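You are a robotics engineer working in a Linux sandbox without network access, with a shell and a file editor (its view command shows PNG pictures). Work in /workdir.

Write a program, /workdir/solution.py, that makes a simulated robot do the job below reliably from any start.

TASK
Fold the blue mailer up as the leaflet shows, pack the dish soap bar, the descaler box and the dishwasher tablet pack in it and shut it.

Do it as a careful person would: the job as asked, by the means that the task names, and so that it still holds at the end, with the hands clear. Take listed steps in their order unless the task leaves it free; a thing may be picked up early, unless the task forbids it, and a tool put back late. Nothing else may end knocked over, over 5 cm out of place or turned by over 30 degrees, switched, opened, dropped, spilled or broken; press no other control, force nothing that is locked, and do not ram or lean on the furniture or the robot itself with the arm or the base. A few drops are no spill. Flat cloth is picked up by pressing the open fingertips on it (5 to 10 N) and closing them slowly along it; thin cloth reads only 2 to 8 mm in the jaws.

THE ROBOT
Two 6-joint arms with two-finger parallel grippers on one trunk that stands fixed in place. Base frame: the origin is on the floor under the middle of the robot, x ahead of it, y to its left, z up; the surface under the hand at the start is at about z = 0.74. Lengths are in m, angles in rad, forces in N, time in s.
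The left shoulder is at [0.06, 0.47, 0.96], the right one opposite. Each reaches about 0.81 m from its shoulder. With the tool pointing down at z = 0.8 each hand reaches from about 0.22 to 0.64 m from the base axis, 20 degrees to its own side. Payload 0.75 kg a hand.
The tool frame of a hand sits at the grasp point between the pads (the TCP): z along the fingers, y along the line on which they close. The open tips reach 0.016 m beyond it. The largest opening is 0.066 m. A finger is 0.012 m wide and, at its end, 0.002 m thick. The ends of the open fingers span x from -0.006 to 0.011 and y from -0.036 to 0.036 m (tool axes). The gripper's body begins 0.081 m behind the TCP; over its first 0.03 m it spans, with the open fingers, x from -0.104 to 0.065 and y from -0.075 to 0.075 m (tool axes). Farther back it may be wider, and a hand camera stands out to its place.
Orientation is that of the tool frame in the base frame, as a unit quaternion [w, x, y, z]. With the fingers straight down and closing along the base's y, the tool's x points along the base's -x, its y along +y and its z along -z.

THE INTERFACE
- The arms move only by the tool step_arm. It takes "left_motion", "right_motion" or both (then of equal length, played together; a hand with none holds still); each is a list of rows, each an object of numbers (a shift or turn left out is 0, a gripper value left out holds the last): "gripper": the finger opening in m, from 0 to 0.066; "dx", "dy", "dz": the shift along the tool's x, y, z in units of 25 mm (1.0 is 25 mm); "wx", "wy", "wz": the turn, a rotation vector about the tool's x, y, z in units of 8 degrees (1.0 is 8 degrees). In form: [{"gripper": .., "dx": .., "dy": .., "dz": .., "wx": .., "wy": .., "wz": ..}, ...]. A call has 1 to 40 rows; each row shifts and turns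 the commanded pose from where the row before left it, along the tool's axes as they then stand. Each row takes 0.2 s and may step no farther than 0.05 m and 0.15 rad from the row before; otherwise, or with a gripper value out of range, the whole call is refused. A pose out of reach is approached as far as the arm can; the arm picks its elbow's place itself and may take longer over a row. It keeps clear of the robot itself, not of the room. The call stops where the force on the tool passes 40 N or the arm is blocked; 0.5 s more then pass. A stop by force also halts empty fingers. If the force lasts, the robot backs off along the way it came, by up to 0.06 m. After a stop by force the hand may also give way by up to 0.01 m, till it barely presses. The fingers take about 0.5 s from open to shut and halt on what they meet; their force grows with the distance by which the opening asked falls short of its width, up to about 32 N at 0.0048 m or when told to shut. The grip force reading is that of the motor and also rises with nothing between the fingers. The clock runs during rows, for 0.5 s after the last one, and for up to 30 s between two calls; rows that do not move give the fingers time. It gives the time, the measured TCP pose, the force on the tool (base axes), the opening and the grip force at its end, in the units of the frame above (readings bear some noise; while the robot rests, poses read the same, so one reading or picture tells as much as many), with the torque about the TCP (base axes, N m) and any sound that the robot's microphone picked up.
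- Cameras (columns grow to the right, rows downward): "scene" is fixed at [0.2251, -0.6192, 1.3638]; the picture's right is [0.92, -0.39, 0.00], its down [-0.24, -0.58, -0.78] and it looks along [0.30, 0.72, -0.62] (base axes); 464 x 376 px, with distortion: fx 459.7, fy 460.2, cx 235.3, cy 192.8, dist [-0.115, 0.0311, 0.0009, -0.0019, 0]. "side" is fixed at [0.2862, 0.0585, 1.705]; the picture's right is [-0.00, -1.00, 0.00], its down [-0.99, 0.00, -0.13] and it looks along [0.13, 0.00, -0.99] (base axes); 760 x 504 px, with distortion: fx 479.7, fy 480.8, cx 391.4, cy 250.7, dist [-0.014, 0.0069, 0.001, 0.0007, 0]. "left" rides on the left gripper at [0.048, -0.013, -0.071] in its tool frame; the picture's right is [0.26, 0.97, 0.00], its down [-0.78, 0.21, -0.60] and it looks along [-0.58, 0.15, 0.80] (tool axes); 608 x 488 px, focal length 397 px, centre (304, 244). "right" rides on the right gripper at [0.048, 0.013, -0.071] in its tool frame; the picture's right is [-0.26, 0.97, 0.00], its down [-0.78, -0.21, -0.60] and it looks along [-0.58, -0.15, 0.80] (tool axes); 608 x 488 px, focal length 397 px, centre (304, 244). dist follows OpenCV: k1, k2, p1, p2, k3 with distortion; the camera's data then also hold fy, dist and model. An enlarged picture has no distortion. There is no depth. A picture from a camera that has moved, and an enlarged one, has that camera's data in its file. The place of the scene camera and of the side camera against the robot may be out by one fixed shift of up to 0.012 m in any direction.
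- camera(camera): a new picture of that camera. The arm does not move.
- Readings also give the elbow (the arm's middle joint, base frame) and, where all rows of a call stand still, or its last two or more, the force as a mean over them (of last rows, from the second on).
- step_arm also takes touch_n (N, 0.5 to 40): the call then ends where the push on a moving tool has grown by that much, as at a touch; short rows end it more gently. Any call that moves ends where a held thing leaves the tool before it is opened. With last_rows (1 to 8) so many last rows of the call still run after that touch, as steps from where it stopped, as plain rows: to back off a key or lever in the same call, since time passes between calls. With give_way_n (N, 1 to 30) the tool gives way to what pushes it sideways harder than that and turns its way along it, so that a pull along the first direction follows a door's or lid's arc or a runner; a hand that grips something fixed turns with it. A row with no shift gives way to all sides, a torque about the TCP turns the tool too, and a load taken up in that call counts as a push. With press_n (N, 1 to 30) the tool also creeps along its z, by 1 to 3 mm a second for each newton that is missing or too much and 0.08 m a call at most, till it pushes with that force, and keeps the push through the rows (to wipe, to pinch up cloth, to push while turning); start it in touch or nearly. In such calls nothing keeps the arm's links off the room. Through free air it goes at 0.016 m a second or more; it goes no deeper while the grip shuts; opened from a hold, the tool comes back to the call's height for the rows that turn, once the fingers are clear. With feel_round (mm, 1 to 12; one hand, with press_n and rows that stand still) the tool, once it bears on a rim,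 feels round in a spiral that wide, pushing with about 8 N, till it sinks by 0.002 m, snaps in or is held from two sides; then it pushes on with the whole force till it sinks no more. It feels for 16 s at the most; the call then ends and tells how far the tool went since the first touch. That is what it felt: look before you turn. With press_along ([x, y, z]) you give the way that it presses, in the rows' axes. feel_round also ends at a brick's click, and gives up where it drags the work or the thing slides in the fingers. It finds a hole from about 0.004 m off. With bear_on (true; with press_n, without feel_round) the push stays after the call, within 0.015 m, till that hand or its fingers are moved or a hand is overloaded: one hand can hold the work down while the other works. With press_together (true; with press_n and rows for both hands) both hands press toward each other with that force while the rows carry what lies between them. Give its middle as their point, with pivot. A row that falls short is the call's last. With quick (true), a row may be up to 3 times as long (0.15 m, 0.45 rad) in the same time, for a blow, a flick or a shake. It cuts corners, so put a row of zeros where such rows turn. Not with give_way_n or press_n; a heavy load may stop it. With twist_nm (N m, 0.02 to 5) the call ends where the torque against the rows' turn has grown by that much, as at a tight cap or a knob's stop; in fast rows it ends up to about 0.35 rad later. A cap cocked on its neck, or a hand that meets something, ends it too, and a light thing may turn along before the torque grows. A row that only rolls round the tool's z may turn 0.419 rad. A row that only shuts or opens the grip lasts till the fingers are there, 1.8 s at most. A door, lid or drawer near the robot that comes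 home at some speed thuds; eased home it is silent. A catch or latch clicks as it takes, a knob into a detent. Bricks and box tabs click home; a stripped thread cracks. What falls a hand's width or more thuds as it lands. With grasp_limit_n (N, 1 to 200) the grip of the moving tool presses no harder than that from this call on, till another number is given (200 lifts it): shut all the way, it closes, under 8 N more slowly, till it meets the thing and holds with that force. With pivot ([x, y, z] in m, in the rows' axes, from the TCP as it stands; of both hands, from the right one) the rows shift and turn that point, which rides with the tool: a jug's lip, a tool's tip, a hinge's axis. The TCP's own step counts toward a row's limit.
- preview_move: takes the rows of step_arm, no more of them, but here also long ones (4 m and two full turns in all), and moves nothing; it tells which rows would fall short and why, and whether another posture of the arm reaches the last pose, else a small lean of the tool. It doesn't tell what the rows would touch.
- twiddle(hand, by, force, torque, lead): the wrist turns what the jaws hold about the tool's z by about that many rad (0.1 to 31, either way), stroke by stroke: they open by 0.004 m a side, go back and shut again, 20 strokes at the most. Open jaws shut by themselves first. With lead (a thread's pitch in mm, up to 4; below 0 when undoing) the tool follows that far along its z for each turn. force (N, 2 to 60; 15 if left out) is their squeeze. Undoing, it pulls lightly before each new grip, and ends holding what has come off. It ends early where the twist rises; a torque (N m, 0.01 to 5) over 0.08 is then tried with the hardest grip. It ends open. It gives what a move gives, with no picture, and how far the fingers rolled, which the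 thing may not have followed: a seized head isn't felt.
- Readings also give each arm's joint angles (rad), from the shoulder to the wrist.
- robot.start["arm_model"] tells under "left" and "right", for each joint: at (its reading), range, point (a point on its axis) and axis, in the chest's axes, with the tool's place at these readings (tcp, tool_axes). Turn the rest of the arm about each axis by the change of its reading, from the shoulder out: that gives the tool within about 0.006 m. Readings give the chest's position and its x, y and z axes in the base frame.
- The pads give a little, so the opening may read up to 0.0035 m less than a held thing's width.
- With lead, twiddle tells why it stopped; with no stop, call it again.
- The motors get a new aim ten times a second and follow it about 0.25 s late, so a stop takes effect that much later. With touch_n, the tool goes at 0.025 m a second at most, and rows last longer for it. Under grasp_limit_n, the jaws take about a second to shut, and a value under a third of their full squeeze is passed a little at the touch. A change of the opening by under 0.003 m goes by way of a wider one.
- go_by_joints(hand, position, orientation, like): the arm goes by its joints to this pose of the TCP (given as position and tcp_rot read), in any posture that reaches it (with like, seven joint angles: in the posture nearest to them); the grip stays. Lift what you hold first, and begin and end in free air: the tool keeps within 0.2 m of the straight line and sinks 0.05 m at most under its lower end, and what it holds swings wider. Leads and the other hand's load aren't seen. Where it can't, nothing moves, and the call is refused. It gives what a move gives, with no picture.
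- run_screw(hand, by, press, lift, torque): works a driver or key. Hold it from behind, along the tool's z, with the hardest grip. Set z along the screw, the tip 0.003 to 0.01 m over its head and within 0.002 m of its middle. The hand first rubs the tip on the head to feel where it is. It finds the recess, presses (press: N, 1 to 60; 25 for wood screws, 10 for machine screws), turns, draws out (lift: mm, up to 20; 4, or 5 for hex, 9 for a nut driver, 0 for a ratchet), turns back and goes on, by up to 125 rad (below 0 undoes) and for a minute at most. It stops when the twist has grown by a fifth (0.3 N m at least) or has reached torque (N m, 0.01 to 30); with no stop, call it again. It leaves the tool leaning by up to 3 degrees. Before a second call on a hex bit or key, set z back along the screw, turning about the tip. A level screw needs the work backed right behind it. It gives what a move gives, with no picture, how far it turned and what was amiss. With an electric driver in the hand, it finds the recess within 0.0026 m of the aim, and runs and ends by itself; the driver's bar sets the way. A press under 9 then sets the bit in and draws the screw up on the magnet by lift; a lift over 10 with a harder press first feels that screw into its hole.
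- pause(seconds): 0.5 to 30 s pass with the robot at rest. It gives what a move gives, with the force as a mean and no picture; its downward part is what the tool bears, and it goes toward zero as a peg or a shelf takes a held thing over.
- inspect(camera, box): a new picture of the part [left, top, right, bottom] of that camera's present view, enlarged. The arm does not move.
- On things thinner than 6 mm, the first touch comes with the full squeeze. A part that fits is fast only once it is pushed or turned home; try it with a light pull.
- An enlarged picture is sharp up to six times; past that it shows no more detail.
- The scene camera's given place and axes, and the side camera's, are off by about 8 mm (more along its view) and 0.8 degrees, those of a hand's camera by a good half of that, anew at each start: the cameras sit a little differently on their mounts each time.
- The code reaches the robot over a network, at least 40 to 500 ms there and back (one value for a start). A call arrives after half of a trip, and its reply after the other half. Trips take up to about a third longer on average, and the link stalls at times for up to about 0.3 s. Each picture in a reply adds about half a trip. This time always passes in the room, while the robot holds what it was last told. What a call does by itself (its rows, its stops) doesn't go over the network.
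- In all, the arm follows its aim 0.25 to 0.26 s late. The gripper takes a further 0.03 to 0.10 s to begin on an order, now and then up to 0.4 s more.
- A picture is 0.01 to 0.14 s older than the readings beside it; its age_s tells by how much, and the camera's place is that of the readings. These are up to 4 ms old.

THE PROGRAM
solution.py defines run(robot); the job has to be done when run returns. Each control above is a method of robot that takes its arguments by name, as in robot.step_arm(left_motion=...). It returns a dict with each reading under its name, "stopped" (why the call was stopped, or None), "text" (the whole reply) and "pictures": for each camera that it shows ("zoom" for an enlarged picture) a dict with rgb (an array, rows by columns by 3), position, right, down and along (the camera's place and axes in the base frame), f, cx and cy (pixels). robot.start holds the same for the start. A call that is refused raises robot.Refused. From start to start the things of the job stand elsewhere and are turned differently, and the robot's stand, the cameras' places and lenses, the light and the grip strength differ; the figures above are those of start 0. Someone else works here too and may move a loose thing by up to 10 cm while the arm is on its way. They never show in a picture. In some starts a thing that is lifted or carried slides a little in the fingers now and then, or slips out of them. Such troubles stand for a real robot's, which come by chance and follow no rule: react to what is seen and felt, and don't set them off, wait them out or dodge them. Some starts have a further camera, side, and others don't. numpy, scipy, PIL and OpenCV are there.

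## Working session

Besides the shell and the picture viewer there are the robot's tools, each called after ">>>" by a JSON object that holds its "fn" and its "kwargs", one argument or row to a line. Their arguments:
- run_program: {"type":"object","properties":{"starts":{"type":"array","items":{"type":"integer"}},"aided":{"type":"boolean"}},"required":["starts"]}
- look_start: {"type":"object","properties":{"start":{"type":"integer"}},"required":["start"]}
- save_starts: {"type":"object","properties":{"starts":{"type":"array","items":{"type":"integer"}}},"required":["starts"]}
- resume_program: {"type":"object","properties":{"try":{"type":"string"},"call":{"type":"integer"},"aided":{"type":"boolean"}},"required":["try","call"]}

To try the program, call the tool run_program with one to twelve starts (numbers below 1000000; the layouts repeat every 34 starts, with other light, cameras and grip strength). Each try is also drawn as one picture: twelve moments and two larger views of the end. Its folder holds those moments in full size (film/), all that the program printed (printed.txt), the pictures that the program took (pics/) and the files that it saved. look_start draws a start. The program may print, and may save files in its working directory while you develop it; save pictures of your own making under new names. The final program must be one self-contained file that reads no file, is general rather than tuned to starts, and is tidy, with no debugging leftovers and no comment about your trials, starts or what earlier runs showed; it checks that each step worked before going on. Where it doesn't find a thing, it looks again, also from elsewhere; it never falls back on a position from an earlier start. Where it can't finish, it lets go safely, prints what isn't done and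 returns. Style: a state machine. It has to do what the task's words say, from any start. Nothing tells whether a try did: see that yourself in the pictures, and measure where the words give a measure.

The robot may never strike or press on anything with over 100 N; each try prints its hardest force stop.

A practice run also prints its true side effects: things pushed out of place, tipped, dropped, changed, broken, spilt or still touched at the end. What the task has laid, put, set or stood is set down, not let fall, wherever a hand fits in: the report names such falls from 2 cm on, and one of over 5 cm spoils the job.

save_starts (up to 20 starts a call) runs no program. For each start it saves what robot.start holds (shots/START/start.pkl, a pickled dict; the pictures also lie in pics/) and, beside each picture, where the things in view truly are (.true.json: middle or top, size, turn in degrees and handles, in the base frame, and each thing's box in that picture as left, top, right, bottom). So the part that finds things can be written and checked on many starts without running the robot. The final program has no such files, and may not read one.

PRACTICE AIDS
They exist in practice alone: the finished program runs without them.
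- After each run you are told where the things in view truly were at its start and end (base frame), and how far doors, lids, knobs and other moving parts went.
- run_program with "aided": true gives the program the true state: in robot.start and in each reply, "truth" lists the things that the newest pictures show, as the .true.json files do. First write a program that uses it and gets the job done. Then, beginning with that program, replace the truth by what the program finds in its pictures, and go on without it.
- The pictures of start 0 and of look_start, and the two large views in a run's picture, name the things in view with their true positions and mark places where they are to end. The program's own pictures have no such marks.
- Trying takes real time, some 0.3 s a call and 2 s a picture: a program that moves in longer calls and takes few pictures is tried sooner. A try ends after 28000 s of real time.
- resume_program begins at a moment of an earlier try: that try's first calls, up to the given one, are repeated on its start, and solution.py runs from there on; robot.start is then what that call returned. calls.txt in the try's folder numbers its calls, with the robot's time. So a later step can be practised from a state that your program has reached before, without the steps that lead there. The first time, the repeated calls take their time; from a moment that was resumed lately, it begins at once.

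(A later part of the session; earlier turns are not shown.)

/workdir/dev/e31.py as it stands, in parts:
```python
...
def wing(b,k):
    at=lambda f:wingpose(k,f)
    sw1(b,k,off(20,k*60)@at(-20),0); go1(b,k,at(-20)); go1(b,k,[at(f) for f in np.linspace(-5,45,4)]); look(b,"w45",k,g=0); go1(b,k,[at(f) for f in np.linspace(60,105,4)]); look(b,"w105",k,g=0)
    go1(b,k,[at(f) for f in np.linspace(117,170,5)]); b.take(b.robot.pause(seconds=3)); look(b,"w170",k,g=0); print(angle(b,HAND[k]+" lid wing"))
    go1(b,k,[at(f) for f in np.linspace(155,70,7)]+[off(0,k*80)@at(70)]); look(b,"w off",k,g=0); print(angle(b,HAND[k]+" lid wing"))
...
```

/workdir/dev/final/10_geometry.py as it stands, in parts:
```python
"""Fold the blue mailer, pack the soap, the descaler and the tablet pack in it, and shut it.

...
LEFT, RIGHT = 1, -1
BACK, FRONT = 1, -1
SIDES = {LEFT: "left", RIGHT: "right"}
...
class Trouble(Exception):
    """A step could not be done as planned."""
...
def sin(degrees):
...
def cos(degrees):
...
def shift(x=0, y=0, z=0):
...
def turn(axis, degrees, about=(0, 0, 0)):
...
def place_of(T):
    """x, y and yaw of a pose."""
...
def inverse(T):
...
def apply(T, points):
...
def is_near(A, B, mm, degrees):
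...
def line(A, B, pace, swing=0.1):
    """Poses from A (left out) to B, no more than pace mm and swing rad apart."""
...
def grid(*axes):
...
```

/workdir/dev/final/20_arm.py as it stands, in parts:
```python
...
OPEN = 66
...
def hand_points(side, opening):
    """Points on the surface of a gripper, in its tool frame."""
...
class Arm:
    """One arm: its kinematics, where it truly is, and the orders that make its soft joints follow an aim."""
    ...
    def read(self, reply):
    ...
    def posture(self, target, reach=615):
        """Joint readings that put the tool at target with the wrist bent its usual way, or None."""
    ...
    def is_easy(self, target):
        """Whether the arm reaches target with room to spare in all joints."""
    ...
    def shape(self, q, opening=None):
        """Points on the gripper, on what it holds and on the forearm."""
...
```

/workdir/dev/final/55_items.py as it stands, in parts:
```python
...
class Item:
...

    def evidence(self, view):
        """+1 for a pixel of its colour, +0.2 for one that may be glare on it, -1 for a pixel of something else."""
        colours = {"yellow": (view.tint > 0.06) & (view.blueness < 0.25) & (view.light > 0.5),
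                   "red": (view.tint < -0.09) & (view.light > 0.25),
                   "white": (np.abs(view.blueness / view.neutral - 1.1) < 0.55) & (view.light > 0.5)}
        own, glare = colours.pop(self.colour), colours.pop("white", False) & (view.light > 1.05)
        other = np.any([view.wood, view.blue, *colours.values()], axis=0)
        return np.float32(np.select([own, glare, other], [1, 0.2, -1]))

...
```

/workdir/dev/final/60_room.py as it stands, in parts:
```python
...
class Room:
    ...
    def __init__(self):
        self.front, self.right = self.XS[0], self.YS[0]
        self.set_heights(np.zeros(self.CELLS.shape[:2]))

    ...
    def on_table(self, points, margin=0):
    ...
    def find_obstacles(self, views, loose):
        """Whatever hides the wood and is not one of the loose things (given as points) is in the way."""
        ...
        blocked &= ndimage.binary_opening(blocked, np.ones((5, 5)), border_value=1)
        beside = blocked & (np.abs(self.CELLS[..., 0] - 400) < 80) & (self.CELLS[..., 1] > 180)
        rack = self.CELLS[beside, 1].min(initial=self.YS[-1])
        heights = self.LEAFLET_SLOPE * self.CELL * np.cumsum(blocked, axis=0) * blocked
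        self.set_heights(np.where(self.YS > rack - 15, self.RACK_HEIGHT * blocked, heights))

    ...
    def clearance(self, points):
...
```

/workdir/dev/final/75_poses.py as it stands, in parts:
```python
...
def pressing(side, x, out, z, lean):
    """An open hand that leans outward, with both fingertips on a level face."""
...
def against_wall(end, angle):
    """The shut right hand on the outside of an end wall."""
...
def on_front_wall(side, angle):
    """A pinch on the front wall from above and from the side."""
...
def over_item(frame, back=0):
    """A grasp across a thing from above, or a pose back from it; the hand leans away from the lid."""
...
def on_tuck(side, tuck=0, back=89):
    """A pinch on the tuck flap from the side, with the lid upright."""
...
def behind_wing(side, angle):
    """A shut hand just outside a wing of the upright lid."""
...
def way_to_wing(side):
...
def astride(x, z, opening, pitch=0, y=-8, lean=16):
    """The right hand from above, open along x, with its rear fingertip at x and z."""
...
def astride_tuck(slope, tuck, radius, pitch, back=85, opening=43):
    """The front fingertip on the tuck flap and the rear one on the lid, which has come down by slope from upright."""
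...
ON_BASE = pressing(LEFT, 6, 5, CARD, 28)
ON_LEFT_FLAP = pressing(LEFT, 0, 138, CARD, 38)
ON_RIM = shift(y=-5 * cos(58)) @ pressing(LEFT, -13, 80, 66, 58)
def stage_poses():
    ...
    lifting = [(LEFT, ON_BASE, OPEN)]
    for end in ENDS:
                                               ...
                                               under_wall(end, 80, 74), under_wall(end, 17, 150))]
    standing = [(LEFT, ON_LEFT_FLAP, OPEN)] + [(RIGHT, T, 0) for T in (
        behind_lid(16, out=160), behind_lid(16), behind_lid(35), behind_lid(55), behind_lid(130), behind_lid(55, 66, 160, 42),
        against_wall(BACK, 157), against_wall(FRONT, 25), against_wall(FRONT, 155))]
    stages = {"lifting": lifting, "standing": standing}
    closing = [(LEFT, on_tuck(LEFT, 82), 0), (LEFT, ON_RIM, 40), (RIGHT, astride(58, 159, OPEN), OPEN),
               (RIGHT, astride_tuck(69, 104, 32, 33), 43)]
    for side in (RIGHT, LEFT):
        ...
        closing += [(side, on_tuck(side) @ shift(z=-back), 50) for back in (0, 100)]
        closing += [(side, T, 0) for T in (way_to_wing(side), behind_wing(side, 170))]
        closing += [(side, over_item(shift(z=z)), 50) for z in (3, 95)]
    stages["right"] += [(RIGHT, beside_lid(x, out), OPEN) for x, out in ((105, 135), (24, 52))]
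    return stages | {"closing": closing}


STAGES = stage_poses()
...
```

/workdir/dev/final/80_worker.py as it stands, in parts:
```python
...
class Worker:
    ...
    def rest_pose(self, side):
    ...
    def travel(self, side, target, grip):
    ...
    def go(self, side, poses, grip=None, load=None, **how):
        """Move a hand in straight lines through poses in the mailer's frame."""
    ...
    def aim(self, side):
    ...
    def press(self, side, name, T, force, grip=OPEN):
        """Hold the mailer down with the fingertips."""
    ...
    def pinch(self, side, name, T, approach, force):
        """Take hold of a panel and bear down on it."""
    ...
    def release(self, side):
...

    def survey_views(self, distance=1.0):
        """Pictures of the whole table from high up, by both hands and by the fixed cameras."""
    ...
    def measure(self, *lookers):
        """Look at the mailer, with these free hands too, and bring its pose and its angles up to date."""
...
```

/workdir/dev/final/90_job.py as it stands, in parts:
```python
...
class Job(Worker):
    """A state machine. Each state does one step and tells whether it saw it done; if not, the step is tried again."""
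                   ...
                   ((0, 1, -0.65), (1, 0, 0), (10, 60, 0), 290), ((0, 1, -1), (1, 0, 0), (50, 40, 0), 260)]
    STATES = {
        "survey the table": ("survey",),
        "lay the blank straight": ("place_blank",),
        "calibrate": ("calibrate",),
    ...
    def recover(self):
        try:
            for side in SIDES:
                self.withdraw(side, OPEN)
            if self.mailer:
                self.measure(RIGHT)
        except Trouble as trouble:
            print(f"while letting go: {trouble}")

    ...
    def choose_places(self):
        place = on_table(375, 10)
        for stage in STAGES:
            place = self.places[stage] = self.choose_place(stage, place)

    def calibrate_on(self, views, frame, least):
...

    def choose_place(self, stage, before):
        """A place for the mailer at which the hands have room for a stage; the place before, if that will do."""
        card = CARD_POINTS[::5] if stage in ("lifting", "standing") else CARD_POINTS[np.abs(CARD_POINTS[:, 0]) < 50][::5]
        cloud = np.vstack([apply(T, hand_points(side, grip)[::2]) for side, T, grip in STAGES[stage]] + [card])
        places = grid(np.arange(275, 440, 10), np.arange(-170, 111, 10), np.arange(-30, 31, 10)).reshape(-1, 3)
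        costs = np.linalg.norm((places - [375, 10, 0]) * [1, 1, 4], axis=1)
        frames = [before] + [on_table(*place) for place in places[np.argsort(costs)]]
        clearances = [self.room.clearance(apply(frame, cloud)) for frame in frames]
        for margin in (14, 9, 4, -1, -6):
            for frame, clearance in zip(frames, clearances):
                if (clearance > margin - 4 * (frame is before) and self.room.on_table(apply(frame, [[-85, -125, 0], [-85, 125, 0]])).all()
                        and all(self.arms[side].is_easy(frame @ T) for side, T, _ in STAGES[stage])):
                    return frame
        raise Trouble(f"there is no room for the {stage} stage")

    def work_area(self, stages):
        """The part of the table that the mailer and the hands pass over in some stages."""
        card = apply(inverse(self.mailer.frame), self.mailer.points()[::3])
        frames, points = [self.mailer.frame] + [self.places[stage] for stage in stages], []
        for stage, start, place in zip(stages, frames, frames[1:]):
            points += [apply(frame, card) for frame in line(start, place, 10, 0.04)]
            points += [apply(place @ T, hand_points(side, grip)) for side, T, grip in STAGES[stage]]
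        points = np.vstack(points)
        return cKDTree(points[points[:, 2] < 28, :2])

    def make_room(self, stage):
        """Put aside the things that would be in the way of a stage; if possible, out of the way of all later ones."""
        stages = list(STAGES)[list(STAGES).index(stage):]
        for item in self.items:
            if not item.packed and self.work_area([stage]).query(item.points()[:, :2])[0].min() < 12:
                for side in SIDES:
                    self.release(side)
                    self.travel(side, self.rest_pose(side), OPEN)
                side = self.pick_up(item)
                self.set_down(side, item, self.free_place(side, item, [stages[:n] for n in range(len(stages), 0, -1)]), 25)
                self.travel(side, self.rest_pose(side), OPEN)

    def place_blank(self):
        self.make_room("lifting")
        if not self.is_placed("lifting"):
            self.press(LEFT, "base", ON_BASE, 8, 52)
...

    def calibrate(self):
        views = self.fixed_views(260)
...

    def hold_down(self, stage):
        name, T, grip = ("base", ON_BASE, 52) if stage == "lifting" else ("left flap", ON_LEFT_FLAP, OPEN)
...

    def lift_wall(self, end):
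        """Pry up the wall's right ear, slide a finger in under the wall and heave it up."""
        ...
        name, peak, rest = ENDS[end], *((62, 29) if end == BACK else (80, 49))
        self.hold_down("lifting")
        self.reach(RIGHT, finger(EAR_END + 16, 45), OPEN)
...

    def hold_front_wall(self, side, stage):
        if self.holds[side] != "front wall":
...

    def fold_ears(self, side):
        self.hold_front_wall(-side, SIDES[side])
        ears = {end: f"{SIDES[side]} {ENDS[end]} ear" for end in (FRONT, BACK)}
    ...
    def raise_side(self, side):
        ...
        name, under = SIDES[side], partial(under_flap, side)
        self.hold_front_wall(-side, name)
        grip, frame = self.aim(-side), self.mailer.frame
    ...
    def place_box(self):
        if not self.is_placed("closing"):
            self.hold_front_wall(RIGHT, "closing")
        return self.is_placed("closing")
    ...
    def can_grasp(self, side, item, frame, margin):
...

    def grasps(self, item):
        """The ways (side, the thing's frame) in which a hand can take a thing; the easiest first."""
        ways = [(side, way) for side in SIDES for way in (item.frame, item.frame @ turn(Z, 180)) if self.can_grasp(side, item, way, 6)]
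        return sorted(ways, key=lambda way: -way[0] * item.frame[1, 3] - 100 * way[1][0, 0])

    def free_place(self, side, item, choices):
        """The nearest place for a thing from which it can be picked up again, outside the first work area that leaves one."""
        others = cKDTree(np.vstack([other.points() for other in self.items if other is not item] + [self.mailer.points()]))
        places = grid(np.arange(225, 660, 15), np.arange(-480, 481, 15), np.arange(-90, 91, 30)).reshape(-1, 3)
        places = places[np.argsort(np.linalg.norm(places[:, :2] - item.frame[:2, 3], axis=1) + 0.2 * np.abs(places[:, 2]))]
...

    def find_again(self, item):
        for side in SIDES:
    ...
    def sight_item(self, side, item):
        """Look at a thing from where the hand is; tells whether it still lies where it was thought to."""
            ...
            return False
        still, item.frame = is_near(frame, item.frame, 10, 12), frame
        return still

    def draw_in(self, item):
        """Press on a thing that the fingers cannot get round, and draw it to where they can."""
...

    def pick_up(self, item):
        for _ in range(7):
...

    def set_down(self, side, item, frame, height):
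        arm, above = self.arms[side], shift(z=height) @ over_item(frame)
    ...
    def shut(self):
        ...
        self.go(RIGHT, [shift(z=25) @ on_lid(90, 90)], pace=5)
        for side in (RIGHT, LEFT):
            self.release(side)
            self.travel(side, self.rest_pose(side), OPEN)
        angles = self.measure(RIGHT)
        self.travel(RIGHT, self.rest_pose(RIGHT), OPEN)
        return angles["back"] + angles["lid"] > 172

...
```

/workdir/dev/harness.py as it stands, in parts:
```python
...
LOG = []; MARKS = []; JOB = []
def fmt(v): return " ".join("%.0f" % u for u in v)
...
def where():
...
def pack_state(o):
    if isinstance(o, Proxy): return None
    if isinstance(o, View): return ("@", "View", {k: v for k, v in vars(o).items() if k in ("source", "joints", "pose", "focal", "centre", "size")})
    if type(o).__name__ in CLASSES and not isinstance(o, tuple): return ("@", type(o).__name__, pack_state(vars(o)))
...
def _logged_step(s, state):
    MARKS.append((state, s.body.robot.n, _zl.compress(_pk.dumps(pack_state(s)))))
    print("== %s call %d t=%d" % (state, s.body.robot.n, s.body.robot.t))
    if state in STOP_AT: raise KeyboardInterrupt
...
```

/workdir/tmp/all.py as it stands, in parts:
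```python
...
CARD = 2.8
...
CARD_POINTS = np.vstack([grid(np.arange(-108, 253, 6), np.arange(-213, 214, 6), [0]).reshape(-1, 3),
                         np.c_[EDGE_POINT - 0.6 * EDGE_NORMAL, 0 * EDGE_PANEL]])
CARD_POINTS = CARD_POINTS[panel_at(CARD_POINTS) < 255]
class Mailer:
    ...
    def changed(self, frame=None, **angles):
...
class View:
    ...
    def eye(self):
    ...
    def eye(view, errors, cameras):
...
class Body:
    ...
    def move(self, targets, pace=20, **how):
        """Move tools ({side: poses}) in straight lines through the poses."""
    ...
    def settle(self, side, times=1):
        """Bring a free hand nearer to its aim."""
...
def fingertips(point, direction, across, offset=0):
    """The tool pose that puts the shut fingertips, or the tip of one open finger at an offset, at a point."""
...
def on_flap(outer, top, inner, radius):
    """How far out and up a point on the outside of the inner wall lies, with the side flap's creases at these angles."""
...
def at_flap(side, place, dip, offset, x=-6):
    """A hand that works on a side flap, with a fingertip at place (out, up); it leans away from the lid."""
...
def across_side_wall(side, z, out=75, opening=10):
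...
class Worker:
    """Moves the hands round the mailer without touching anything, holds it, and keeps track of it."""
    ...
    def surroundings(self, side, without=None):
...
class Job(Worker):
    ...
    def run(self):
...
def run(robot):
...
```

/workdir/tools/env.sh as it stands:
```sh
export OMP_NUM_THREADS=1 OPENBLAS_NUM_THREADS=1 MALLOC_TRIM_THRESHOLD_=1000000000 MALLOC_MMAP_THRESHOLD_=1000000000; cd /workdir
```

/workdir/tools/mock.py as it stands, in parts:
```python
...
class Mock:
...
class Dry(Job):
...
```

```bash
cd /workdir; . tools/env.sh; python3 - <<'E'
p='dev/final/90_job.py'; s=open(p).read()
a=s.index("    def choose_place(self, stage"); b=s.index("    def calibrate(self):")
s=s[:a]+'''    def choose_place(self, stage, before):
        """A place for the mailer at which the hands have room for a stage; the place before, if that will do."""
        def within_reach(frame):
            for index, (side, T, _) in enumerate(poses):
                if not self.arms[side].is_easy(frame @ T):
                    poses.insert(0, poses.pop(index))
                    return False
            return True

        poses = list(STAGES[stage])
        card = CARD_POINTS if stage in ("lifting", "standing") else CARD_POINTS[np.abs(CARD_POINTS[:, 0]) < 50]
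        cloud = np.vstack([apply(T, hand_points(side, grip)) for side, T, grip in poses] + [card])
        cloud = cloud[np.unique(cloud // 14, axis=0, return_index=True)[1]]
        places = grid(np.arange(275, 440, 10), np.arange(-170, 111, 10), np.arange(-30, 31, 10)).reshape(-1, 3)
        costs = np.linalg.norm((places - [375, 10, 0]) * [1, 1, 4], axis=1)
        frames = [before] + [on_table(*place) for place in places[np.argsort(costs)]]
        frames = [frame for frame in frames if self.room.on_table(apply(frame, [[-85, -125, 0], [-85, 125, 0]])).all()]
        lacking = [min(self.room.clearance(apply(frame, cloud)) + 5 * (frame is before) - 15, 0) for frame in frames]
        for index in np.argsort(np.negative(lacking), kind="stable"):
            if lacking[index] > -25 and within_reach(frames[index]):
                return frames[index]
        raise Trouble(f"there is no room for the {stage} stage")

    def work_area(self, stages):
        """The part of the table that the mailer and the hands pass over in some stages."""
        card = apply(inverse(self.mailer.frame), self.mailer.points()[::3])
        frames, points = [self.mailer.frame] + [self.places[stage] for stage in stages], []
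        for stage, start, place in zip(stages, frames, frames[1:]):
            points += [apply(frame, card) for frame in line(start, place, 10, 0.04)]
            points += [apply(place @ T, hand_points(side, grip)) for side, T, grip in STAGES[stage]]
        points = np.vstack(points)
        return cKDTree(points[points[:, 2] < 28, :2])

    def make_room(self, stage):
        """Put aside the things that would be in the way of a stage; if possible, out of the way of all later ones too."""
        stages = list(STAGES)[list(STAGES).index(stage):]
        for item in self.items:
            if not item.packed and item.lies_in(self.work_area(stages if stage == "lifting" else [stage])):
                self.rest()
                side = self.get_over(item)
                frame = self.free_place(side, item, stages)
                if frame is not None:
                    self.pick_up(side, item)
                    self.set_down(side, item, frame, 25)
                self.rest()

    def place_blank(self):
        self.make_room("lifting")
        if not self.is_placed("lifting"):
            side = LEFT if self.mailer.frame[1, 3] + self.places["lifting"][1, 3] > 0 else RIGHT
            self.press(side, "base", pressing(side, 20, 50, CARD, 28), 8)
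            self.slide(side, "lifting")
            self.release(side)
            self.measure(side)
            self.rest()
        return self.is_placed("lifting")

    def is_placed(self, stage):
        return is_near(self.mailer.frame, self.places[stage], 12, 4)

    def slide(self, side, stage):
        """Take the mailer to its place for a stage, with the hand that holds it."""
        self.travel(-side, self.rest_pose(-side), OPEN)
        grip, load, pinched = self.aim(side), self.arms[side].load, self.holds[side] == "front wall"
        carried = shift(z=4 * pinched) @ grip
        self.go(side, [carried], load=-7 * (not pinched) * Z)
        self.body.move({side: [frame @ carried for frame in line(self.mailer.frame, self.places[stage], 10, 0.04)]})
        self.mailer = self.mailer.changed(self.places[stage])
        self.go(side, [grip], load=load)
        self.doubts["pose"] = 10

    def hold(self, stage):
        """Have the mailer at its place for a stage, and held as that stage needs it."""
        side, name = self.HOLDS[stage]
        self.make_room(stage)
        for holder in SIDES:
            if self.holds[holder] and not self.is_placed(stage):
                self.slide(holder, stage)
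                self.measure(-holder)
        if self.holds[side] != name:
            self.release(side)
            self.release(-side)
            if name == "front wall":
                self.measure(side)
                self.pinch(side, name, on_front_wall(side, np.clip(self.mailer.angles["front"], 85, 90)), shift(-3, 32 * side, 60), 12)
            else:
                self.press(side, name, *((ON_BASE, 20, 52) if name == "base" else (ON_LEFT_FLAP, 20)))
            self.measure(-side)
            if not self.is_placed(stage):
                self.slide(side, stage)
                self.measure(-side)

'''+s[b:]
a=s.index("    def hold_down(self"); b=s.index("    def lift_wall"); s=s[:a]+s[b:]
a=s.index("    def hold_front_wall(self"); b=s.index("    def fold_ears"); s=s[:a]+s[b:]
s=s.replace("self.hold_down(","self.hold(").replace("self.hold_front_wall(-side, SIDES[side])","self.hold(SIDES[side])").replace("self.hold_front_wall(-side, name)","self.hold(name)").replace('self.hold_front_wall(RIGHT, "closing")','self.hold("closing")')
s=s.replace('''    STATES = {''','''    HOLDS = {"lifting": (LEFT, "base"), "standing": (LEFT, "left flap"), "right": (LEFT, "front wall"),
             "left": (RIGHT, "front wall"), "closing": (RIGHT, "front wall")}
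    STATES = {''')
a=s.index("    def free_place(self"); b=s.index("    def find_again")
s=s[:a]+'''    def free_place(self, side, item, stages):
        """The nearest place for a thing that keeps it out of the way for as many stages as possible; None to leave it."""
        others = self.beside(item)
        places = grid(np.arange(225, 660, 15), np.arange(-480, self.room.rack + 40, 15), np.arange(-90, 91, 30)).reshape(-1, 3)
        places = places[np.argsort(np.linalg.norm(places[:, :2] - item.frame[:2, 3], axis=1) + 0.2 * np.abs(places[:, 2]))]
        outline = item.points(np.eye(4))[::3]
        for count in range(len(stages), 0, -1):
            area = self.work_area(stages[:count])
            if not item.lies_in(area):
                return None
            for place in places[area.query(places[:, :2], distance_upper_bound=50)[0] > 38]:
                frame = on_table(*place)
                points = apply(frame, outline)
                if (self.room.on_table(points, 15).all() and self.room.clearance(points) > 20
                        and area.query(points[:, :2], distance_upper_bound=30)[0].min() > 20
                        and others.query(points, distance_upper_bound=40)[0].min() > 30 and self.can_grasp(side, item, frame, 14)):
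                    return frame
        raise Trouble(f"there is no free place for the {item.name}")

    def beside(self, item):
        return cKDTree(np.vstack([other.points() for other in self.items if other is not item] + [self.mailer.points()]))

'''+s[b:]
s=s.replace("            others = cKDTree(np.vstack([other.points() for other in self.items if other is not item] + [self.mailer.points()]))\n            for distance","            others = self.beside(item)\n            for distance")
a=s.index("    def pick_up(self"); b=s.index("    def set_down")
s=s[:a]+'''    def get_over(self, item):
        """Bring a hand over a thing and see where exactly it lies; gives the hand's side."""
        for _ in range(7):
            ways = self.grasps(item)
            if not ways:
                self.draw_in(item)
                self.rest()
                continue
            side, item.frame = ways[0]
            self.travel(side, over_item(item.frame, 100), OPEN)
            if self.sight_item(side, item):
                return side
            self.rest()
        raise Trouble(f"no hand got over the {item.name}")

    def pick_up(self, side, item):
        arm = self.arms[side]
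        self.body.move({side: [over_item(item.frame, 28)]})
        self.body.settle(side)
        self.body.move({side: [over_item(item.frame)]}, 10)
        self.body.move({side: [arm.aim]}, grips={side: 0})
        if not -4 < arm.opening - item.size[1] < 2.5:
            raise Trouble(f"the {arm.name} hand did not get hold of the {item.name}")
        arm.grip, arm.held, self.holds[side] = item.size[1], item.points(inverse(over_item(np.eye(4)))), item
        self.body.move({side: [shift(z=35) @ arm.aim]})

'''+s[b:]
s=s.replace('''        for side in SIDES:
            self.release(side)
            self.travel(side, self.rest_pose(side), OPEN)
        self.measure(RIGHT if index == 1 else LEFT)
        side = self.pick_up(item)
''','''        self.rest()
        self.measure(RIGHT if index == 1 else LEFT)
        self.rest()
        side = self.get_over(item)
        self.pick_up(side, item)
''')
s=s.replace('''        for side in (RIGHT, LEFT):
            self.release(side)
            self.travel(side, self.rest_pose(side), OPEN)
        angles = self.measure(RIGHT)
        self.travel(RIGHT, self.rest_pose(RIGHT), OPEN)
''','''        self.rest()
        angles = self.measure(RIGHT)
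        self.rest()
''')
open(p,'w').write(s)
p='dev/final/80_worker.py'; s=open(p).read()
s=s.replace('''    def survey_views(self''','''    def rest(self):
        """Let go, and take both hands out of the way."""
        for side in (RIGHT, LEFT):
            self.release(side)
            if not is_near(self.arms[side].aim, self.rest_pose(side), 20, 10):
                self.travel(side, self.rest_pose(side), OPEN)

    def survey_views(self''')
s=s.replace('''        for side in SIDES:
            self.travel(side, self.rest_pose(side), OPEN)
        return views +''','''        self.rest()
        return views +''')
open(p,'w').write(s)
p='dev/final/55_items.py'; s=open(p).read()
s=s.replace('''    def evidence(self, view):''','''    def lies_in(self, area):
        return area.query(self.points()[:, :2])[0].min() < 12

    def evidence(self, view):''')
open(p,'w').write(s)
p='dev/final/60_room.py'; s=open(p).read()
s=s.replace("        rack = self.CELLS[beside","        self.rack = self.CELLS[beside").replace("self.YS > rack - 15","self.YS > self.rack - 15").replace("np.abs(self.CELLS[..., 0] - 400) < 80","np.abs(self.CELLS[..., 0] - 420) < 100")
s=s.replace("self.front, self.right = self.XS[0], self.YS[0]","self.front, self.right, self.rack = self.XS[0], self.YS[0], self.YS[-1]")
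open(p,'w').write(s)
p='dev/final/75_poses.py'; s=open(p).read()
s=s.replace('''    standing = [(LEFT, ON_LEFT_FLAP, OPEN)] +''','''    standing = [(LEFT, ON_BASE, OPEN), (LEFT, ON_LEFT_FLAP, OPEN)] +''')
s=s.replace('''    closing = [(LEFT, on_tuck(LEFT, 82), 0), (LEFT, ON_RIM, 40), (RIGHT, astride(58, 159, OPEN), OPEN),
               (RIGHT, astride_tuck(69, 104, 32, 33), 43)]''','''    closing = [(RIGHT, on_front_wall(RIGHT, 87), 0), (LEFT, on_tuck(LEFT, 82), 0), (LEFT, ON_RIM, 40),
               (RIGHT, astride(58, 159, OPEN), OPEN), (RIGHT, astride_tuck(69, 104, 32, 33), 43)]''')
s=s.replace('''    return stages | {"closing"''','''    stages["right"] += [(LEFT, ON_LEFT_FLAP, OPEN)]
    stages["left"] += [(LEFT, on_front_wall(LEFT, 87), 0)]
    return stages | {"closing"''')
open(p,'w').write(s)
E
(timeout 570 python3 tools/mock.py $(seq 0 2 32) > tmp/m0.txt 2>&1 &  timeout 570 python3 tools/mock.py $(seq 1 2 33) > tmp/m1.txt 2>&1; wait); cat tmp/m0.txt tmp/m1.txt | sed 's/lay the blank straight//; s/cal .*t \([0-9]*\) cpu/t\1 cpu/' | grep -v '^   park  ' 
```

```text
start 0 [348. -39.  19.] front 240 right -395 rack 350.0
   draw dishwash [ 512. -218. -144.] [ 532. -218. -144.]
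    [375  10   0] [365   0   0] [365   0   0] [365   0   0] [365   0   0] t1060 cpu 31
start 2 [390.  39. -33.] front 180 right -295 rack 455.0
    [375  10   0] [365   0   0] [365   0   0] [365   0   0] [365   0   0] t986 cpu 31
     pack the soap bar pick_up rack 8
start 4 [358. -42.   9.] front 195 right -400 rack 375.0
    [375  10   0] [345 -10   0] [375  10   0] [365   0   0] [365   0   0] t1065 cpu 32
     stand the back wall up stand_back_wall leaflet 4
start 6 [365. -29. -37.] front 235 right -390 rack 350.0
    [375  10   0] [345  10   0] [375  10   0] [375  10   0] [375  10   0] t1025 cpu 30
      pick_up plate 8
      place_blank q5 8
      slide q5 8
start 8 [353. -85.  -5.] front 240 right -445 rack 260.0
    [365  10   0] [365 -70 -20] [365  30   0] [375 -80   0] [355 -20  10] t1065 cpu 32
     stand the back wall up stand_back_wall leaflet 6
start 10 [258.  16. -10.] front 175 right -350 rack 395.0
    [315  10  20] [315  20 -10] [365  20   0] [375  10   0] [375  10   0] t1052 cpu 34
      slide q5 11
      place_blank q5 11
     stand the back wall up stand_back_wall leaflet 4
     stand the front wall up overbend plate 2
start 12 [270. -37.  -1.] front 190 right -440 rack 300.0
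   draw descaler [278. 285.  27.] [278. 185.  27.]
    [355  10   0] [335  10   0] [375  10   0] [375 -80   0] [375 -50   0] t1071 cpu 30
start 14 [394. -69. -10.] front 180 right -405 rack 325.0
    [375  10   0] [365 -10   0] [365 -10   0] [ 415 -110   10] [375  10   0] t1054 cpu 32
     fold the right ears in hold leaflet 4
     fold the right ears in look leaflet 6
     raise the left wall raise_side q5 8
     fold the left wing fold_wing leaflet -18
     fold the left wing look leaflet -14
     shut the lid shut leaflet 8
start 16 [308.  38.   4.] front 200 right -300 rack 450.0
    [375  10   0] [365   0   0] [365   0   0] [365   0   0] [365   0   0] t986 cpu 27
start 18 [320. -56.  20.] front 165 right -395 rack 290.0
    [375  10   0] [365   0   0] [365   0   0] [405 -40  10] [375  10 -10] t1042 cpu 31
     fold the left wing fold_wing rack -12
     fold the left wing look rack -8
     shut the lid shut rack 8
start 20 [372.  11.  -2.] front 165 right -450 rack 300.0
    [375  10   0] [365   0   0] [365   0   0] [375 -40   0] [375 -40   0] t1024 cpu 31
start 22 [305.  25.  -1.] front 185 right -345 rack 405.0
    [355   0   0] [355   0   0] [375  10   0] [375  10   0] [375  10   0] t1014 cpu 27
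start 24 [392.  61. -20.] front 255 right -350 rack 370.0
   draw dishwash [ 610. -163.  -76.] [ 570. -163.  -76.]
    [375  10   0] [365   0   0] [365   0   0] [365   0   0] [365   0   0] t996 cpu 26
start 26 [299. -33. -13.] front 185 right -400 rack 280.0
   draw descaler [ 509.  270. -156.] [ 405.  210. -156.]
    [375  10   0] [365   0   0] [365   0   0] [375 -50   0] [375 -50   0] t1020 cpu 28
start 28 [ 416. -161.   -2.] front 240 right -490 rack 245.0
: there is no free place for the dish soap bar
   GAVE UP at 
    [375  10   0] [375 -30   0] [395 -30 -10] [375 -90   0] [335 -70   0] t82 cpu 11
start 30 [360. -86.  17.] front 175 right -450 rack 265.0
    [375  10   0] [355  10   0] [375 -10   0] [375 -70   0] [365 -50   0] t1036 cpu 28
start 32 [349. -10. -30.] front 180 right -395 rack 350.0
    [345  10  10] [345  10 -10] [375  10   0] [365   0   0] [365   0   0] t1047 cpu 28
      pick_up rack 8
start 1 [297.  82. -28.] front 190 right -285 rack 435.0
    [ 345 -130    0] [335 -60 -20] [375  10   0] [375  10   0] [375  10   0] t998 cpu 33
     stand the back wall up overbend q5 12
start 3 [ 325. -175.   12.] front 195 right -495 rack 245.0
   draw dish soa [507. 131. 107.] [487. 166. 107.]
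: there is no free place for the dish soap bar
   GAVE UP at 
    [375  10   0] [375 -30   0] [395 -30 -10] [ 395 -110   10] [335 -70   0] t129 cpu 18
start 5 [ 447. -143.  -35.] front 290 right -445 rack 295.0
   draw descaler [616.  89. -18.] [596. 124. -18.]
    [385  10   0] [405  10 -10] [405  10 -10] [385 -40   0] [385 -40   0] t1049 cpu 28
start 7 [ 298. -124.   -1.] front 200 right -495 rack 255.0
   draw dish soa [611.  66. -21.] [559.  96. -21.]
    [375  10   0] [375 -20   0] [365 -20   0] [ 405 -100   10] [325 -70   0] t1094 cpu 34
     fold the right ears in hold rack 2
     fold the right ears in look rack 8
     raise the left wall raise_side q5 9
start 9 [381. -39. -36.] front 235 right -455 rack 295.0
   draw descaler [318. 267. -27.] [318. 207. -27.]
    [375  10   0] [365   0   0] [365   0   0] [375 -40   0] [375 -40   0] t1045 cpu 29
      place_blank q5 9
      slide q5 9
start 11 [ 354. -131.  -15.] front 250 right -445 rack 300.0
   draw descaler [590.  37. 111.] [560.  89. 111.]
   park fold the left ears in dish soa left [555. 150.   0.]
    [375  10   0] [365   0   0] [365   0   0] [365   0   0] [365   0   0] t1126 cpu 37
start 13 [274. -19.  -6.] front 195 right -405 rack 340.0
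    [375  10   0] [375  10 -10] [375  10   0] [395 -10  10] [395 -10  10] t1078 cpu 31
start 15 [347. -48. -39.] front 190 right -390 rack 340.0
    [375  10   0] [355  10   0] [375  10   0] [375 -30   0] [375 -30   0] t1028 cpu 30
      place_blank q5 5
      slide q5 5
start 17 [ 331. -111.   16.] front 240 right -440 rack 300.0
   draw descaler [463. 128. 144.] [453. 145. 144.]
   park fold the left ears in dish soa left [570. 105.   0.]
   draw dishwash [ 637. -272.  134.] [ 620. -262.  134.]
    [375  10   0] [365   0   0] [365   0   0] [375 -40   0] [375 -40   0] t1148 cpu 36
start 19 [318.  87.  -0.] front 240 right -300 rack 460.0
   draw dishwash [ 523. -177. -153.] [ 523. -137. -153.]
    [375  10   0] [365   0   0] [365   0   0] [365   0   0] [365   0   0] t1044 cpu 29
start 21 [367.   8. -28.] front 240 right -345 rack 395.0
   draw descaler [596. 146.  53.] [561. 166.  53.]
    [375  10   0] [365   0   0] [365   0   0] [365   0   0] [365   0   0] t1016 cpu 29
start 23 [284. -29. -17.] front 195 right -340 rack 400.0
    [ 325 -110   20] [325 -10 -20] [375  10   0] [ 365 -120    0] [375  10   0] t1084 cpu 30
      place_blank q5 9
      slide q5 9
     stand the back wall up overbend q5 9
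     stand the back wall up stand_back_wall q5 10
start 25 [411. 124.   4.] front 195 right -300 rack 450.0
   draw descaler [541. 393.  26.] [506. 373.  26.]
    [375  10   0] [365   0   0] [365   0   0] [365   0   0] [365   0   0] t1020 cpu 28
start 27 [402. -60. -21.] front 280 right -390 rack 355.0
   draw descaler [604. 176.  92.] [594. 193.  92.]
   draw dish soa [ 390.  299. -152.] [ 390.  259. -152.]
    [375  10   0] [375 -20   0] [375  10   0] [405   0   0] [405   0   0] t1056 cpu 25
start 29 [372. -28.   0.] front 160 right -400 rack 350.0
    [375  10   0] [365   0   0] [365   0   0] [365   0   0] [365   0   0] t1032 cpu 30
      pick_up plate 8
start 31 [397.  31.  -9.] front 290 right -395 rack 560.0
    [385  10   0] [405  10 -10] [405  10 -10] [385  10   0] [385  10   0] t1030 cpu 24
start 33 [398. -27.  34.] front 240 right -390 rack 350.0
   draw dishwash [ 661. -243. -156.] [ 661. -303. -156.]
    [375  10   0] [365   0   0] [365   0   0] [365   0   0] [365   0   0] t1004 cpu 25
```

```bash
cd /workdir; . tools/env.sh; python3 - <<'E'
p='dev/final/90_job.py'; s=open(p).read()
s=s.replace('''        place = on_table(375, 10)
        for stage in STAGES:
            place = self.places[stage] = self.choose_place(stage, place)
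''','''        for stage, neighbours in (("left", []), ("closing", ["left"]), ("standing", ["left"]), ("lifting", ["standing"]),
                                  ("right", ["standing", "left"])):
            self.places[stage] = self.choose_place(stage, [self.places[name] for name in neighbours])
''')
s=s.replace('''    def choose_place(self, stage, before):
        """A place for the mailer at which the hands have room for a stage; the place before, if that will do."""''','''    def choose_place(self, stage, preferred):
        """A place for the mailer at which the hands have room for a stage; a preferred one, if that will do."""''')
s=s.replace('''        frames = [before] + [on_table(*place) for place in places[np.argsort(costs)]]
''','''        frames = preferred + [on_table(*place) for place in places[np.argsort(costs)]]
''')
s=s.replace('''        lacking = [min(self.room.clearance(apply(frame, cloud)) + 5 * (frame is before) - 15, 0) for frame in frames]
''','''        lacking = [min(self.room.clearance(apply(frame, cloud)) - (10 if index < len(preferred) else 15), 0)
                   for index, frame in enumerate(frames)]
''')
s=s.replace("places - [375, 10, 0]","places - [365, 10, 0]")
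s=s.replace("pressing(side, 20, 50, CARD, 28), 8)","pressing(side, 20, 30, CARD, 12), 8)")
s=s.replace("self.room.rack + 40, 15)","self.room.rack + 130, 15)")
s=s.replace('''        ways = [(side, way) for side in SIDES for way in (item.frame, item.frame @ turn(Z, 180)) if self.can_grasp(side, item, way, 6)]
        return sorted(ways, key=lambda way: -way[0] * item.frame[1, 3] - 100 * way[1][0, 0])
''','''        ways = [(side, yaw) for side in SIDES for yaw in (0, 180, 12, -12, 192, 168)]
        ways.sort(key=lambda way: 600 * abs(sin(way[1])) - way[0] * item.frame[1, 3] - 60 * (item.frame @ turn(Z, way[1]))[0, 0])
        return next(((side, yaw) for side, yaw in ways if self.can_grasp(side, item, item.frame @ turn(Z, yaw), 6)), None)
''').replace('''    def grasps(self, item):
        """The ways (side, the thing's frame) in which a hand can take a thing; the easiest first."""''','''    def best_grasp(self, item):
        """The hand that can best take a thing, and by how much it is turned against the thing; or None."""''')
s=s.replace('''        """Bring a hand over a thing and see where exactly it lies; gives the hand's side."""
        for _ in range(7):
            ways = self.grasps(item)
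            if not ways:
                self.draw_in(item)
                self.rest()
                continue
            side, item.frame = ways[0]
            self.travel(side, over_item(item.frame, 100), OPEN)
            if self.sight_item(side, item):
                return side
            self.rest()
''','''        """Bring a hand over a thing and see where exactly it lies; gives the hand's side and the frame of its grasp."""
        for _ in range(7):
            if grasp := self.best_grasp(item):
                side, yaw = grasp
                self.travel(side, over_item(item.frame @ turn(Z, yaw), 100), OPEN)
                if self.sight_item(side, item):
                    return side, item.frame @ turn(Z, yaw)
            else:
                self.draw_in(item)
            self.rest()
''')
s=s.replace('''    def pick_up(self, side, item):
        arm = self.arms[side]
        self.body.move({side: [over_item(item.frame, 28)]})
        self.body.settle(side)
        self.body.move({side: [over_item(item.frame)]}, 10)
''','''    def pick_up(self, side, item, frame):
        arm = self.arms[side]
        self.body.move({side: [over_item(frame, 28)]})
        self.body.settle(side)
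        self.body.move({side: [over_item(frame)]}, 10)
''')
s=s.replace('''                side = self.get_over(item)
                frame = self.free_place(side, item, stages)
                if frame is not None:
                    self.pick_up(side, item)
''','''                side, grasp = self.get_over(item)
                frame = self.free_place(side, item, stages)
                if frame is not None:
                    self.pick_up(side, item, grasp)
''').replace('''        side = self.get_over(item)
        self.pick_up(side, item)
''','''        side, grasp = self.get_over(item)
        self.pick_up(side, item, grasp)
''')
s=s.replace('''        still, item.frame = is_near(frame, item.frame, 10, 12), frame
''','''        frame = frame @ turn(Z, 180 * (frame[:3, 0] @ item.frame[:3, 0] < 0))
        still, item.frame = is_near(frame, item.frame, 10, 12), frame
''')
open(p,'w').write(s)
p='dev/final/75_poses.py'; s=open(p).read()
s=s.replace("for T in (way_to_wing(side), behind_wing(side, 170))]","for T in (way_to_wing(side), behind_wing(side, 30), behind_wing(side, 170))]")
s=s.replace("        against_wall(BACK, 157), against","        against_wall(BACK, 134), against_wall(BACK, 157), against")
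open(p,'w').write(s)
E
cat > dev/aid.py <<'E'
# truth instead of the tracker; logs what the tracker would get
def true_state(truth):
    A={}; M=None
    for t in truth or []:
        n=t["name"]
        if n=="blue mailer": M=on_table(t["centre"][0]*1000,t["centre"][1]*1000,t["yaw"]+90); A["tilt"]=t["tilt"]
        elif n.startswith("blue mailer ") and "now" in t:
            A[n[12:].replace("wall top","top").replace(" wall","").replace("lid wing","wing").replace(" flap","")]=t["now"]
    return M,A
def gather(views):
    M=None; A={}
    for v in views:
        m,a=true_state(v.entry["truth"]); A|=a; M=m if m is not None else M
    return M,A
def short(A): return " ".join("%s%.0f"%("".join(w[0] if len(k.split())>1 else w[:2] for w in k.split()),v) for k,v in sorted(A.items()) if abs(v)>2.5)
_cal=Job.calibrate_on
def _calibrate_on(s,views,frame,least):
    f=_cal(s,views,frame,least); M,_=gather(views)
    if f is not None and M is not None: s.B=f@inverse(M); print("  cal",list(s.agreeing.values()),fmt(place_of(f)),"true",fmt(place_of(M)))
    LOG.append(dict(kind="cal",frame=f,true=M,poses=[v.pose for v in views],calls=[v.entry["call"] for v in views],arms={k:(a.offsets,a.base,a.camera) for k,a in s.arms.items()},fixed=dict(s.body.fixed_poses)))
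    return f
Job.calibrate_on=_calibrate_on
_track=Worker.track
USE_TRUTH=True
def _aided(s,views):
    M,A=gather(views); tilt=A.pop("tilt",0)
    LOG.append(dict(kind="track",where=where(),state=s.state,calls=[v.entry["call"] for v in views],frame=s.mailer.frame,angles=dict(s.mailer.angles),doubts=dict(s.doubts),true=(M,A,tilt),B=getattr(s,"B",None),
        arms={k:dict(pose=a.pose,opening=a.opening,points=np.float32(a.shape(a.joints,a.opening))) for k,a in s.arms.items()},holds={k:str(h) for k,h in s.holds.items()},items=[(i.frame,i.packed) for i in s.items]))
    m=s.mailer.changed(s.mailer.frame if M is None else s.B@M,**A) if USE_TRUTH else _track(s,views)
    LOG[-1]["result"]=(m.frame,dict(m.angles)); s.last_true=(M,A,tilt)
    return m
Worker.track=_aided
_ls=Job.step
def _step2(s,state):
    ok=_ls(s,state)
    if getattr(s,"last_true",None) and s.last_true[0] is not None: M,A,t=s.last_true; print("    ","ok" if ok else "FAILED",fmt(place_of(M)),"t%d"%t if t else "",short(A)); s.last_true=None
    return ok
Job.step=_step2
E
sed -i 's/    print("== %s call %d t=%d" % (state, s.body.robot.n, s.body.robot.t))/    print("%s #%d" % (state.replace(" the",""), s.body.robot.n), end=" ")/; s/("source", "joints", "pose", "focal", "centre", "size")/("source", "joints", "pose", "given_pose", "focal", "centre", "size")/' dev/harness.py
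(timeout 570 python3 tools/mock.py 0 2 4 6 10 12 28 22 > tmp/m0.txt 2>&1 &  timeout 570 python3 tools/mock.py 1 3 5 7 15 17 21 23 33 > tmp/m1.txt 2>&1; wait); cat tmp/m0.txt tmp/m1.txt | sed 's/lay the blank straight//; s/cal .*t \([0-9]*\) cpu/t\1 cpu/' | grep -v '^   park  ' 
```

```text
start 0 [348. -39.  19.] front 240 right -395 rack 350.0
    [365  10   0] [365  10   0] [365   0   0] [365   0   0] [365   0   0] t1016 cpu 29
start 2 [390.  39. -33.] front 180 right -295 rack 455.0
    [365  10   0] [365  10   0] [365   0   0] [365   0   0] [365   0   0] t971 cpu 30
     pack the soap bar pick_up rack 8
start 4 [358. -42.   9.] front 195 right -400 rack 375.0
    [365   0   0] [365   0   0] [345 -10   0] [345 -10   0] [365   0   0] t1043 cpu 30
     stand the back wall up stand_back_wall leaflet 4
start 6 [365. -29. -37.] front 235 right -390 rack 350.0
    [365  10   0] [365  10   0] [345  10   0] [345  10   0] [365  10   0] t1018 cpu 28
      pick_up plate 8
start 10 [258.  16. -10.] front 175 right -350 rack 395.0
    [365  10   0] [365  10   0] [315  20 -10] [315  10  20] [365  10   0] t1038 cpu 29
     stand the back wall up stand_back_wall leaflet 4
     stand the front wall up overbend plate 2
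start 12 [270. -37.  -1.] front 190 right -440 rack 300.0
pack the descaler box: the descaler box cannot be reached
   GAVE UP at pack the descaler box
    [365 -80   0] [355 -30  10] [335  10   0] [355  10   0] [365  10   0] t738 cpu 22
start 28 [ 416. -161.   -2.] front 240 right -490 rack 245.0
    [365 -90   0] [335 -70   0] [365 -90   0] [365 -90   0] [395 -30 -10] t1045 cpu 25
     fold the right ears in hold rack 4
start 22 [305.  25.  -1.] front 185 right -345 rack 405.0
    [365  10   0] [365  10   0] [355   0   0] [355   0   0] [365  10   0] t1014 cpu 27
start 1 [297.  82. -28.] front 190 right -285 rack 435.0
    [365  10   0] [365  10   0] [335 -60 -20] [ 345 -130    0] [365  10   0] t1006 cpu 31
     stand the back wall up overbend q5 12
start 3 [ 325. -175.   12.] front 195 right -495 rack 245.0
   draw dish soa [507. 131. 107.] [487. 166. 107.]
lock the right wall: the right arm cannot reach [ 403. -228.  108.]
   GAVE UP at lock the right wall
    [ 395 -110   10] [335 -70   0] [365 -30   0] [365 -30   0] [ 395 -110   10] t545 cpu 20
start 5 [ 447. -143.  -35.] front 290 right -445 rack 295.0
   draw descaler [616.  89. -18.] [596. 124. -18.]
    [385 -40   0] [385 -40   0] [405  10 -10] [405  10 -10] [405  10 -10] t1032 cpu 27
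start 7 [ 298. -124.   -1.] front 200 right -495 rack 255.0
   draw dish soa [611.  66. -21.] [559.  96. -21.]
    [ 405 -100   10] [325 -70   0] [365 -20   0] [365 -20   0] [365 -20   0] t1092 cpu 32
     fold the right ears in hold rack 2
     fold the right ears in look rack 8
     raise the left wall raise_side q5 9
start 15 [347. -48. -39.] front 190 right -390 rack 340.0
    [365 -30   0] [365 -30   0] [355  10   0] [355  10   0] [365  10   0] t1005 cpu 28
     fold the right ears in fold_ears plate 8
start 17 [ 331. -111.   16.] front 240 right -440 rack 300.0
    [365 -40   0] [365 -40   0] [365 -40   0] [365 -40   0] [365  10   0] t1026 cpu 25
start 21 [367.   8. -28.] front 240 right -345 rack 395.0
   draw descaler [596. 146.  53.] [561. 166.  53.]
    [365  10   0] [365  10   0] [365   0   0] [365   0   0] [365   0   0] t977 cpu 25
start 23 [284. -29. -17.] front 195 right -340 rack 400.0
lock the right wall: the right arm cannot reach [ 352. -270.  106.]
   GAVE UP at lock the right wall
    [ 365 -120    0] [365  10   0] [325 -10 -20] [ 325 -110   20] [ 365 -120    0] t553 cpu 20
     stand the back wall up overbend q5 9
     stand the back wall up stand_back_wall q5 10
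start 33 [398. -27.  34.] front 240 right -390 rack 350.0
   draw dishwash [ 661. -243. -156.] [ 661. -303. -156.]
    [365  10   0] [365  10   0] [365   0   0] [365   0   0] [365   0   0] t990 cpu 24
```

```bash
cd /workdir; . tools/env.sh; cat > tmp/c3.py <<'E'
import sys; sys.argv=['x']; __name__='m'
exec(open('/workdir/tools/mock.py').read())
a=Arm(start(3),-1)
for F in (on_table(365,10),on_table(365,-30),on_table(395,-110,10)):
  for T in (at_flap(-1,(175,105),68,-33),at_flap(-1,on_flap(36,25,5,46),68,-33),at_flap(-1,on_flap(93,36,13,44),68,-33),across_side_wall(-1,12)):
    q=a.posture(F@T); print(None if q is None else np.degrees(q).round(),end=' ')
  print()
n=12; m=Mock(n); j=m.job=Dry(m); j.n=n; j.run(); print([place_of(i.frame) for i in j.items])
it=j.items[0]
def touching(frame, heading,l=35):
    toward = np.array([cos(heading), sin(heading), 0]); return fingertips(frame[:3, 3] + (it.size[2] + 1) * Z, -sin(l) * toward - cos(l) * Z, -toward)
for h in range(0,360,30):
    T=touching(it.frame,h); q=j.arms[1].posture(T); print(h,None if q is None else (np.degrees(q).round(),j.clearance(1,q,24,j.surroundings(1,it))))
E
python3 tmp/c3.py
```

```text
[  38.   10.  127.   24.   21. -160.] [  41.   14.  125.   25.   18. -159.] [  53.   24.  105.    5.   26. -129.] [  58.   40.   89.  -16.   45. -111.] 
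[  32.    6.  132.   31.   21. -173.] None [  49.   20.  112.   10.   23. -136.] [  56.   35.   99.  -17.   40. -112.] 
[ 12.  13. 123.  37.  36. 156.] [ 15.  16. 123.  41.  32. 154.] None [  43.   30.  109.  -14.   30. -136.] 
   park lay the blank straight dishwash right [ 555. -270.   30.]
   park lay the blank straight dish soa left [450. 225.  90.]
pack the descaler box: the descaler box cannot be reached
   GAVE UP at pack the descaler box
[array([278., 285.,  27.]), array([ 555., -270.,   30.]), array([450., 225.,  90.])]
0 (array([ 28.,  34., 111.,  17.,  68.,  17.]), np.float64(-37.5))
30 (array([ 20.,  29., 120.,  31.,  58.,  27.]), np.float64(-52.5))
60 (array([ 15.,  24., 133.,  51.,  46.,  31.]), np.float64(-37.5))
90 (array([ 15.,  19., 147.,  85.,  34.,  24.]), np.float64(-27.5))
120 (array([ 26.,  16., 158., 140.,  30.,   6.]), np.float64(-7.5))
150 (array([  48.,   16.,  160., -160.,   31.,   -3.]), np.float64(-42.5))
180 (array([  64.,   18.,  151., -100.,   32.,  -19.]), np.float64(-47.5))
210 (array([ 66.,  22., 138., -59.,  42., -31.]), np.float64(-42.5))
240 (array([ 62.,  28., 124., -37.,  55., -29.]), np.float64(-7.5))
270 (array([ 55.,  33., 113., -21.,  66., -21.]), np.float64(18.132115315654637))
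300 (array([ 46.,  36., 106.,  -8.,  72.,  -9.]), np.float64(12.5))
330 (array([ 37.,  36., 105.,   4.,  73.,   5.]), np.float64(-22.5))
```

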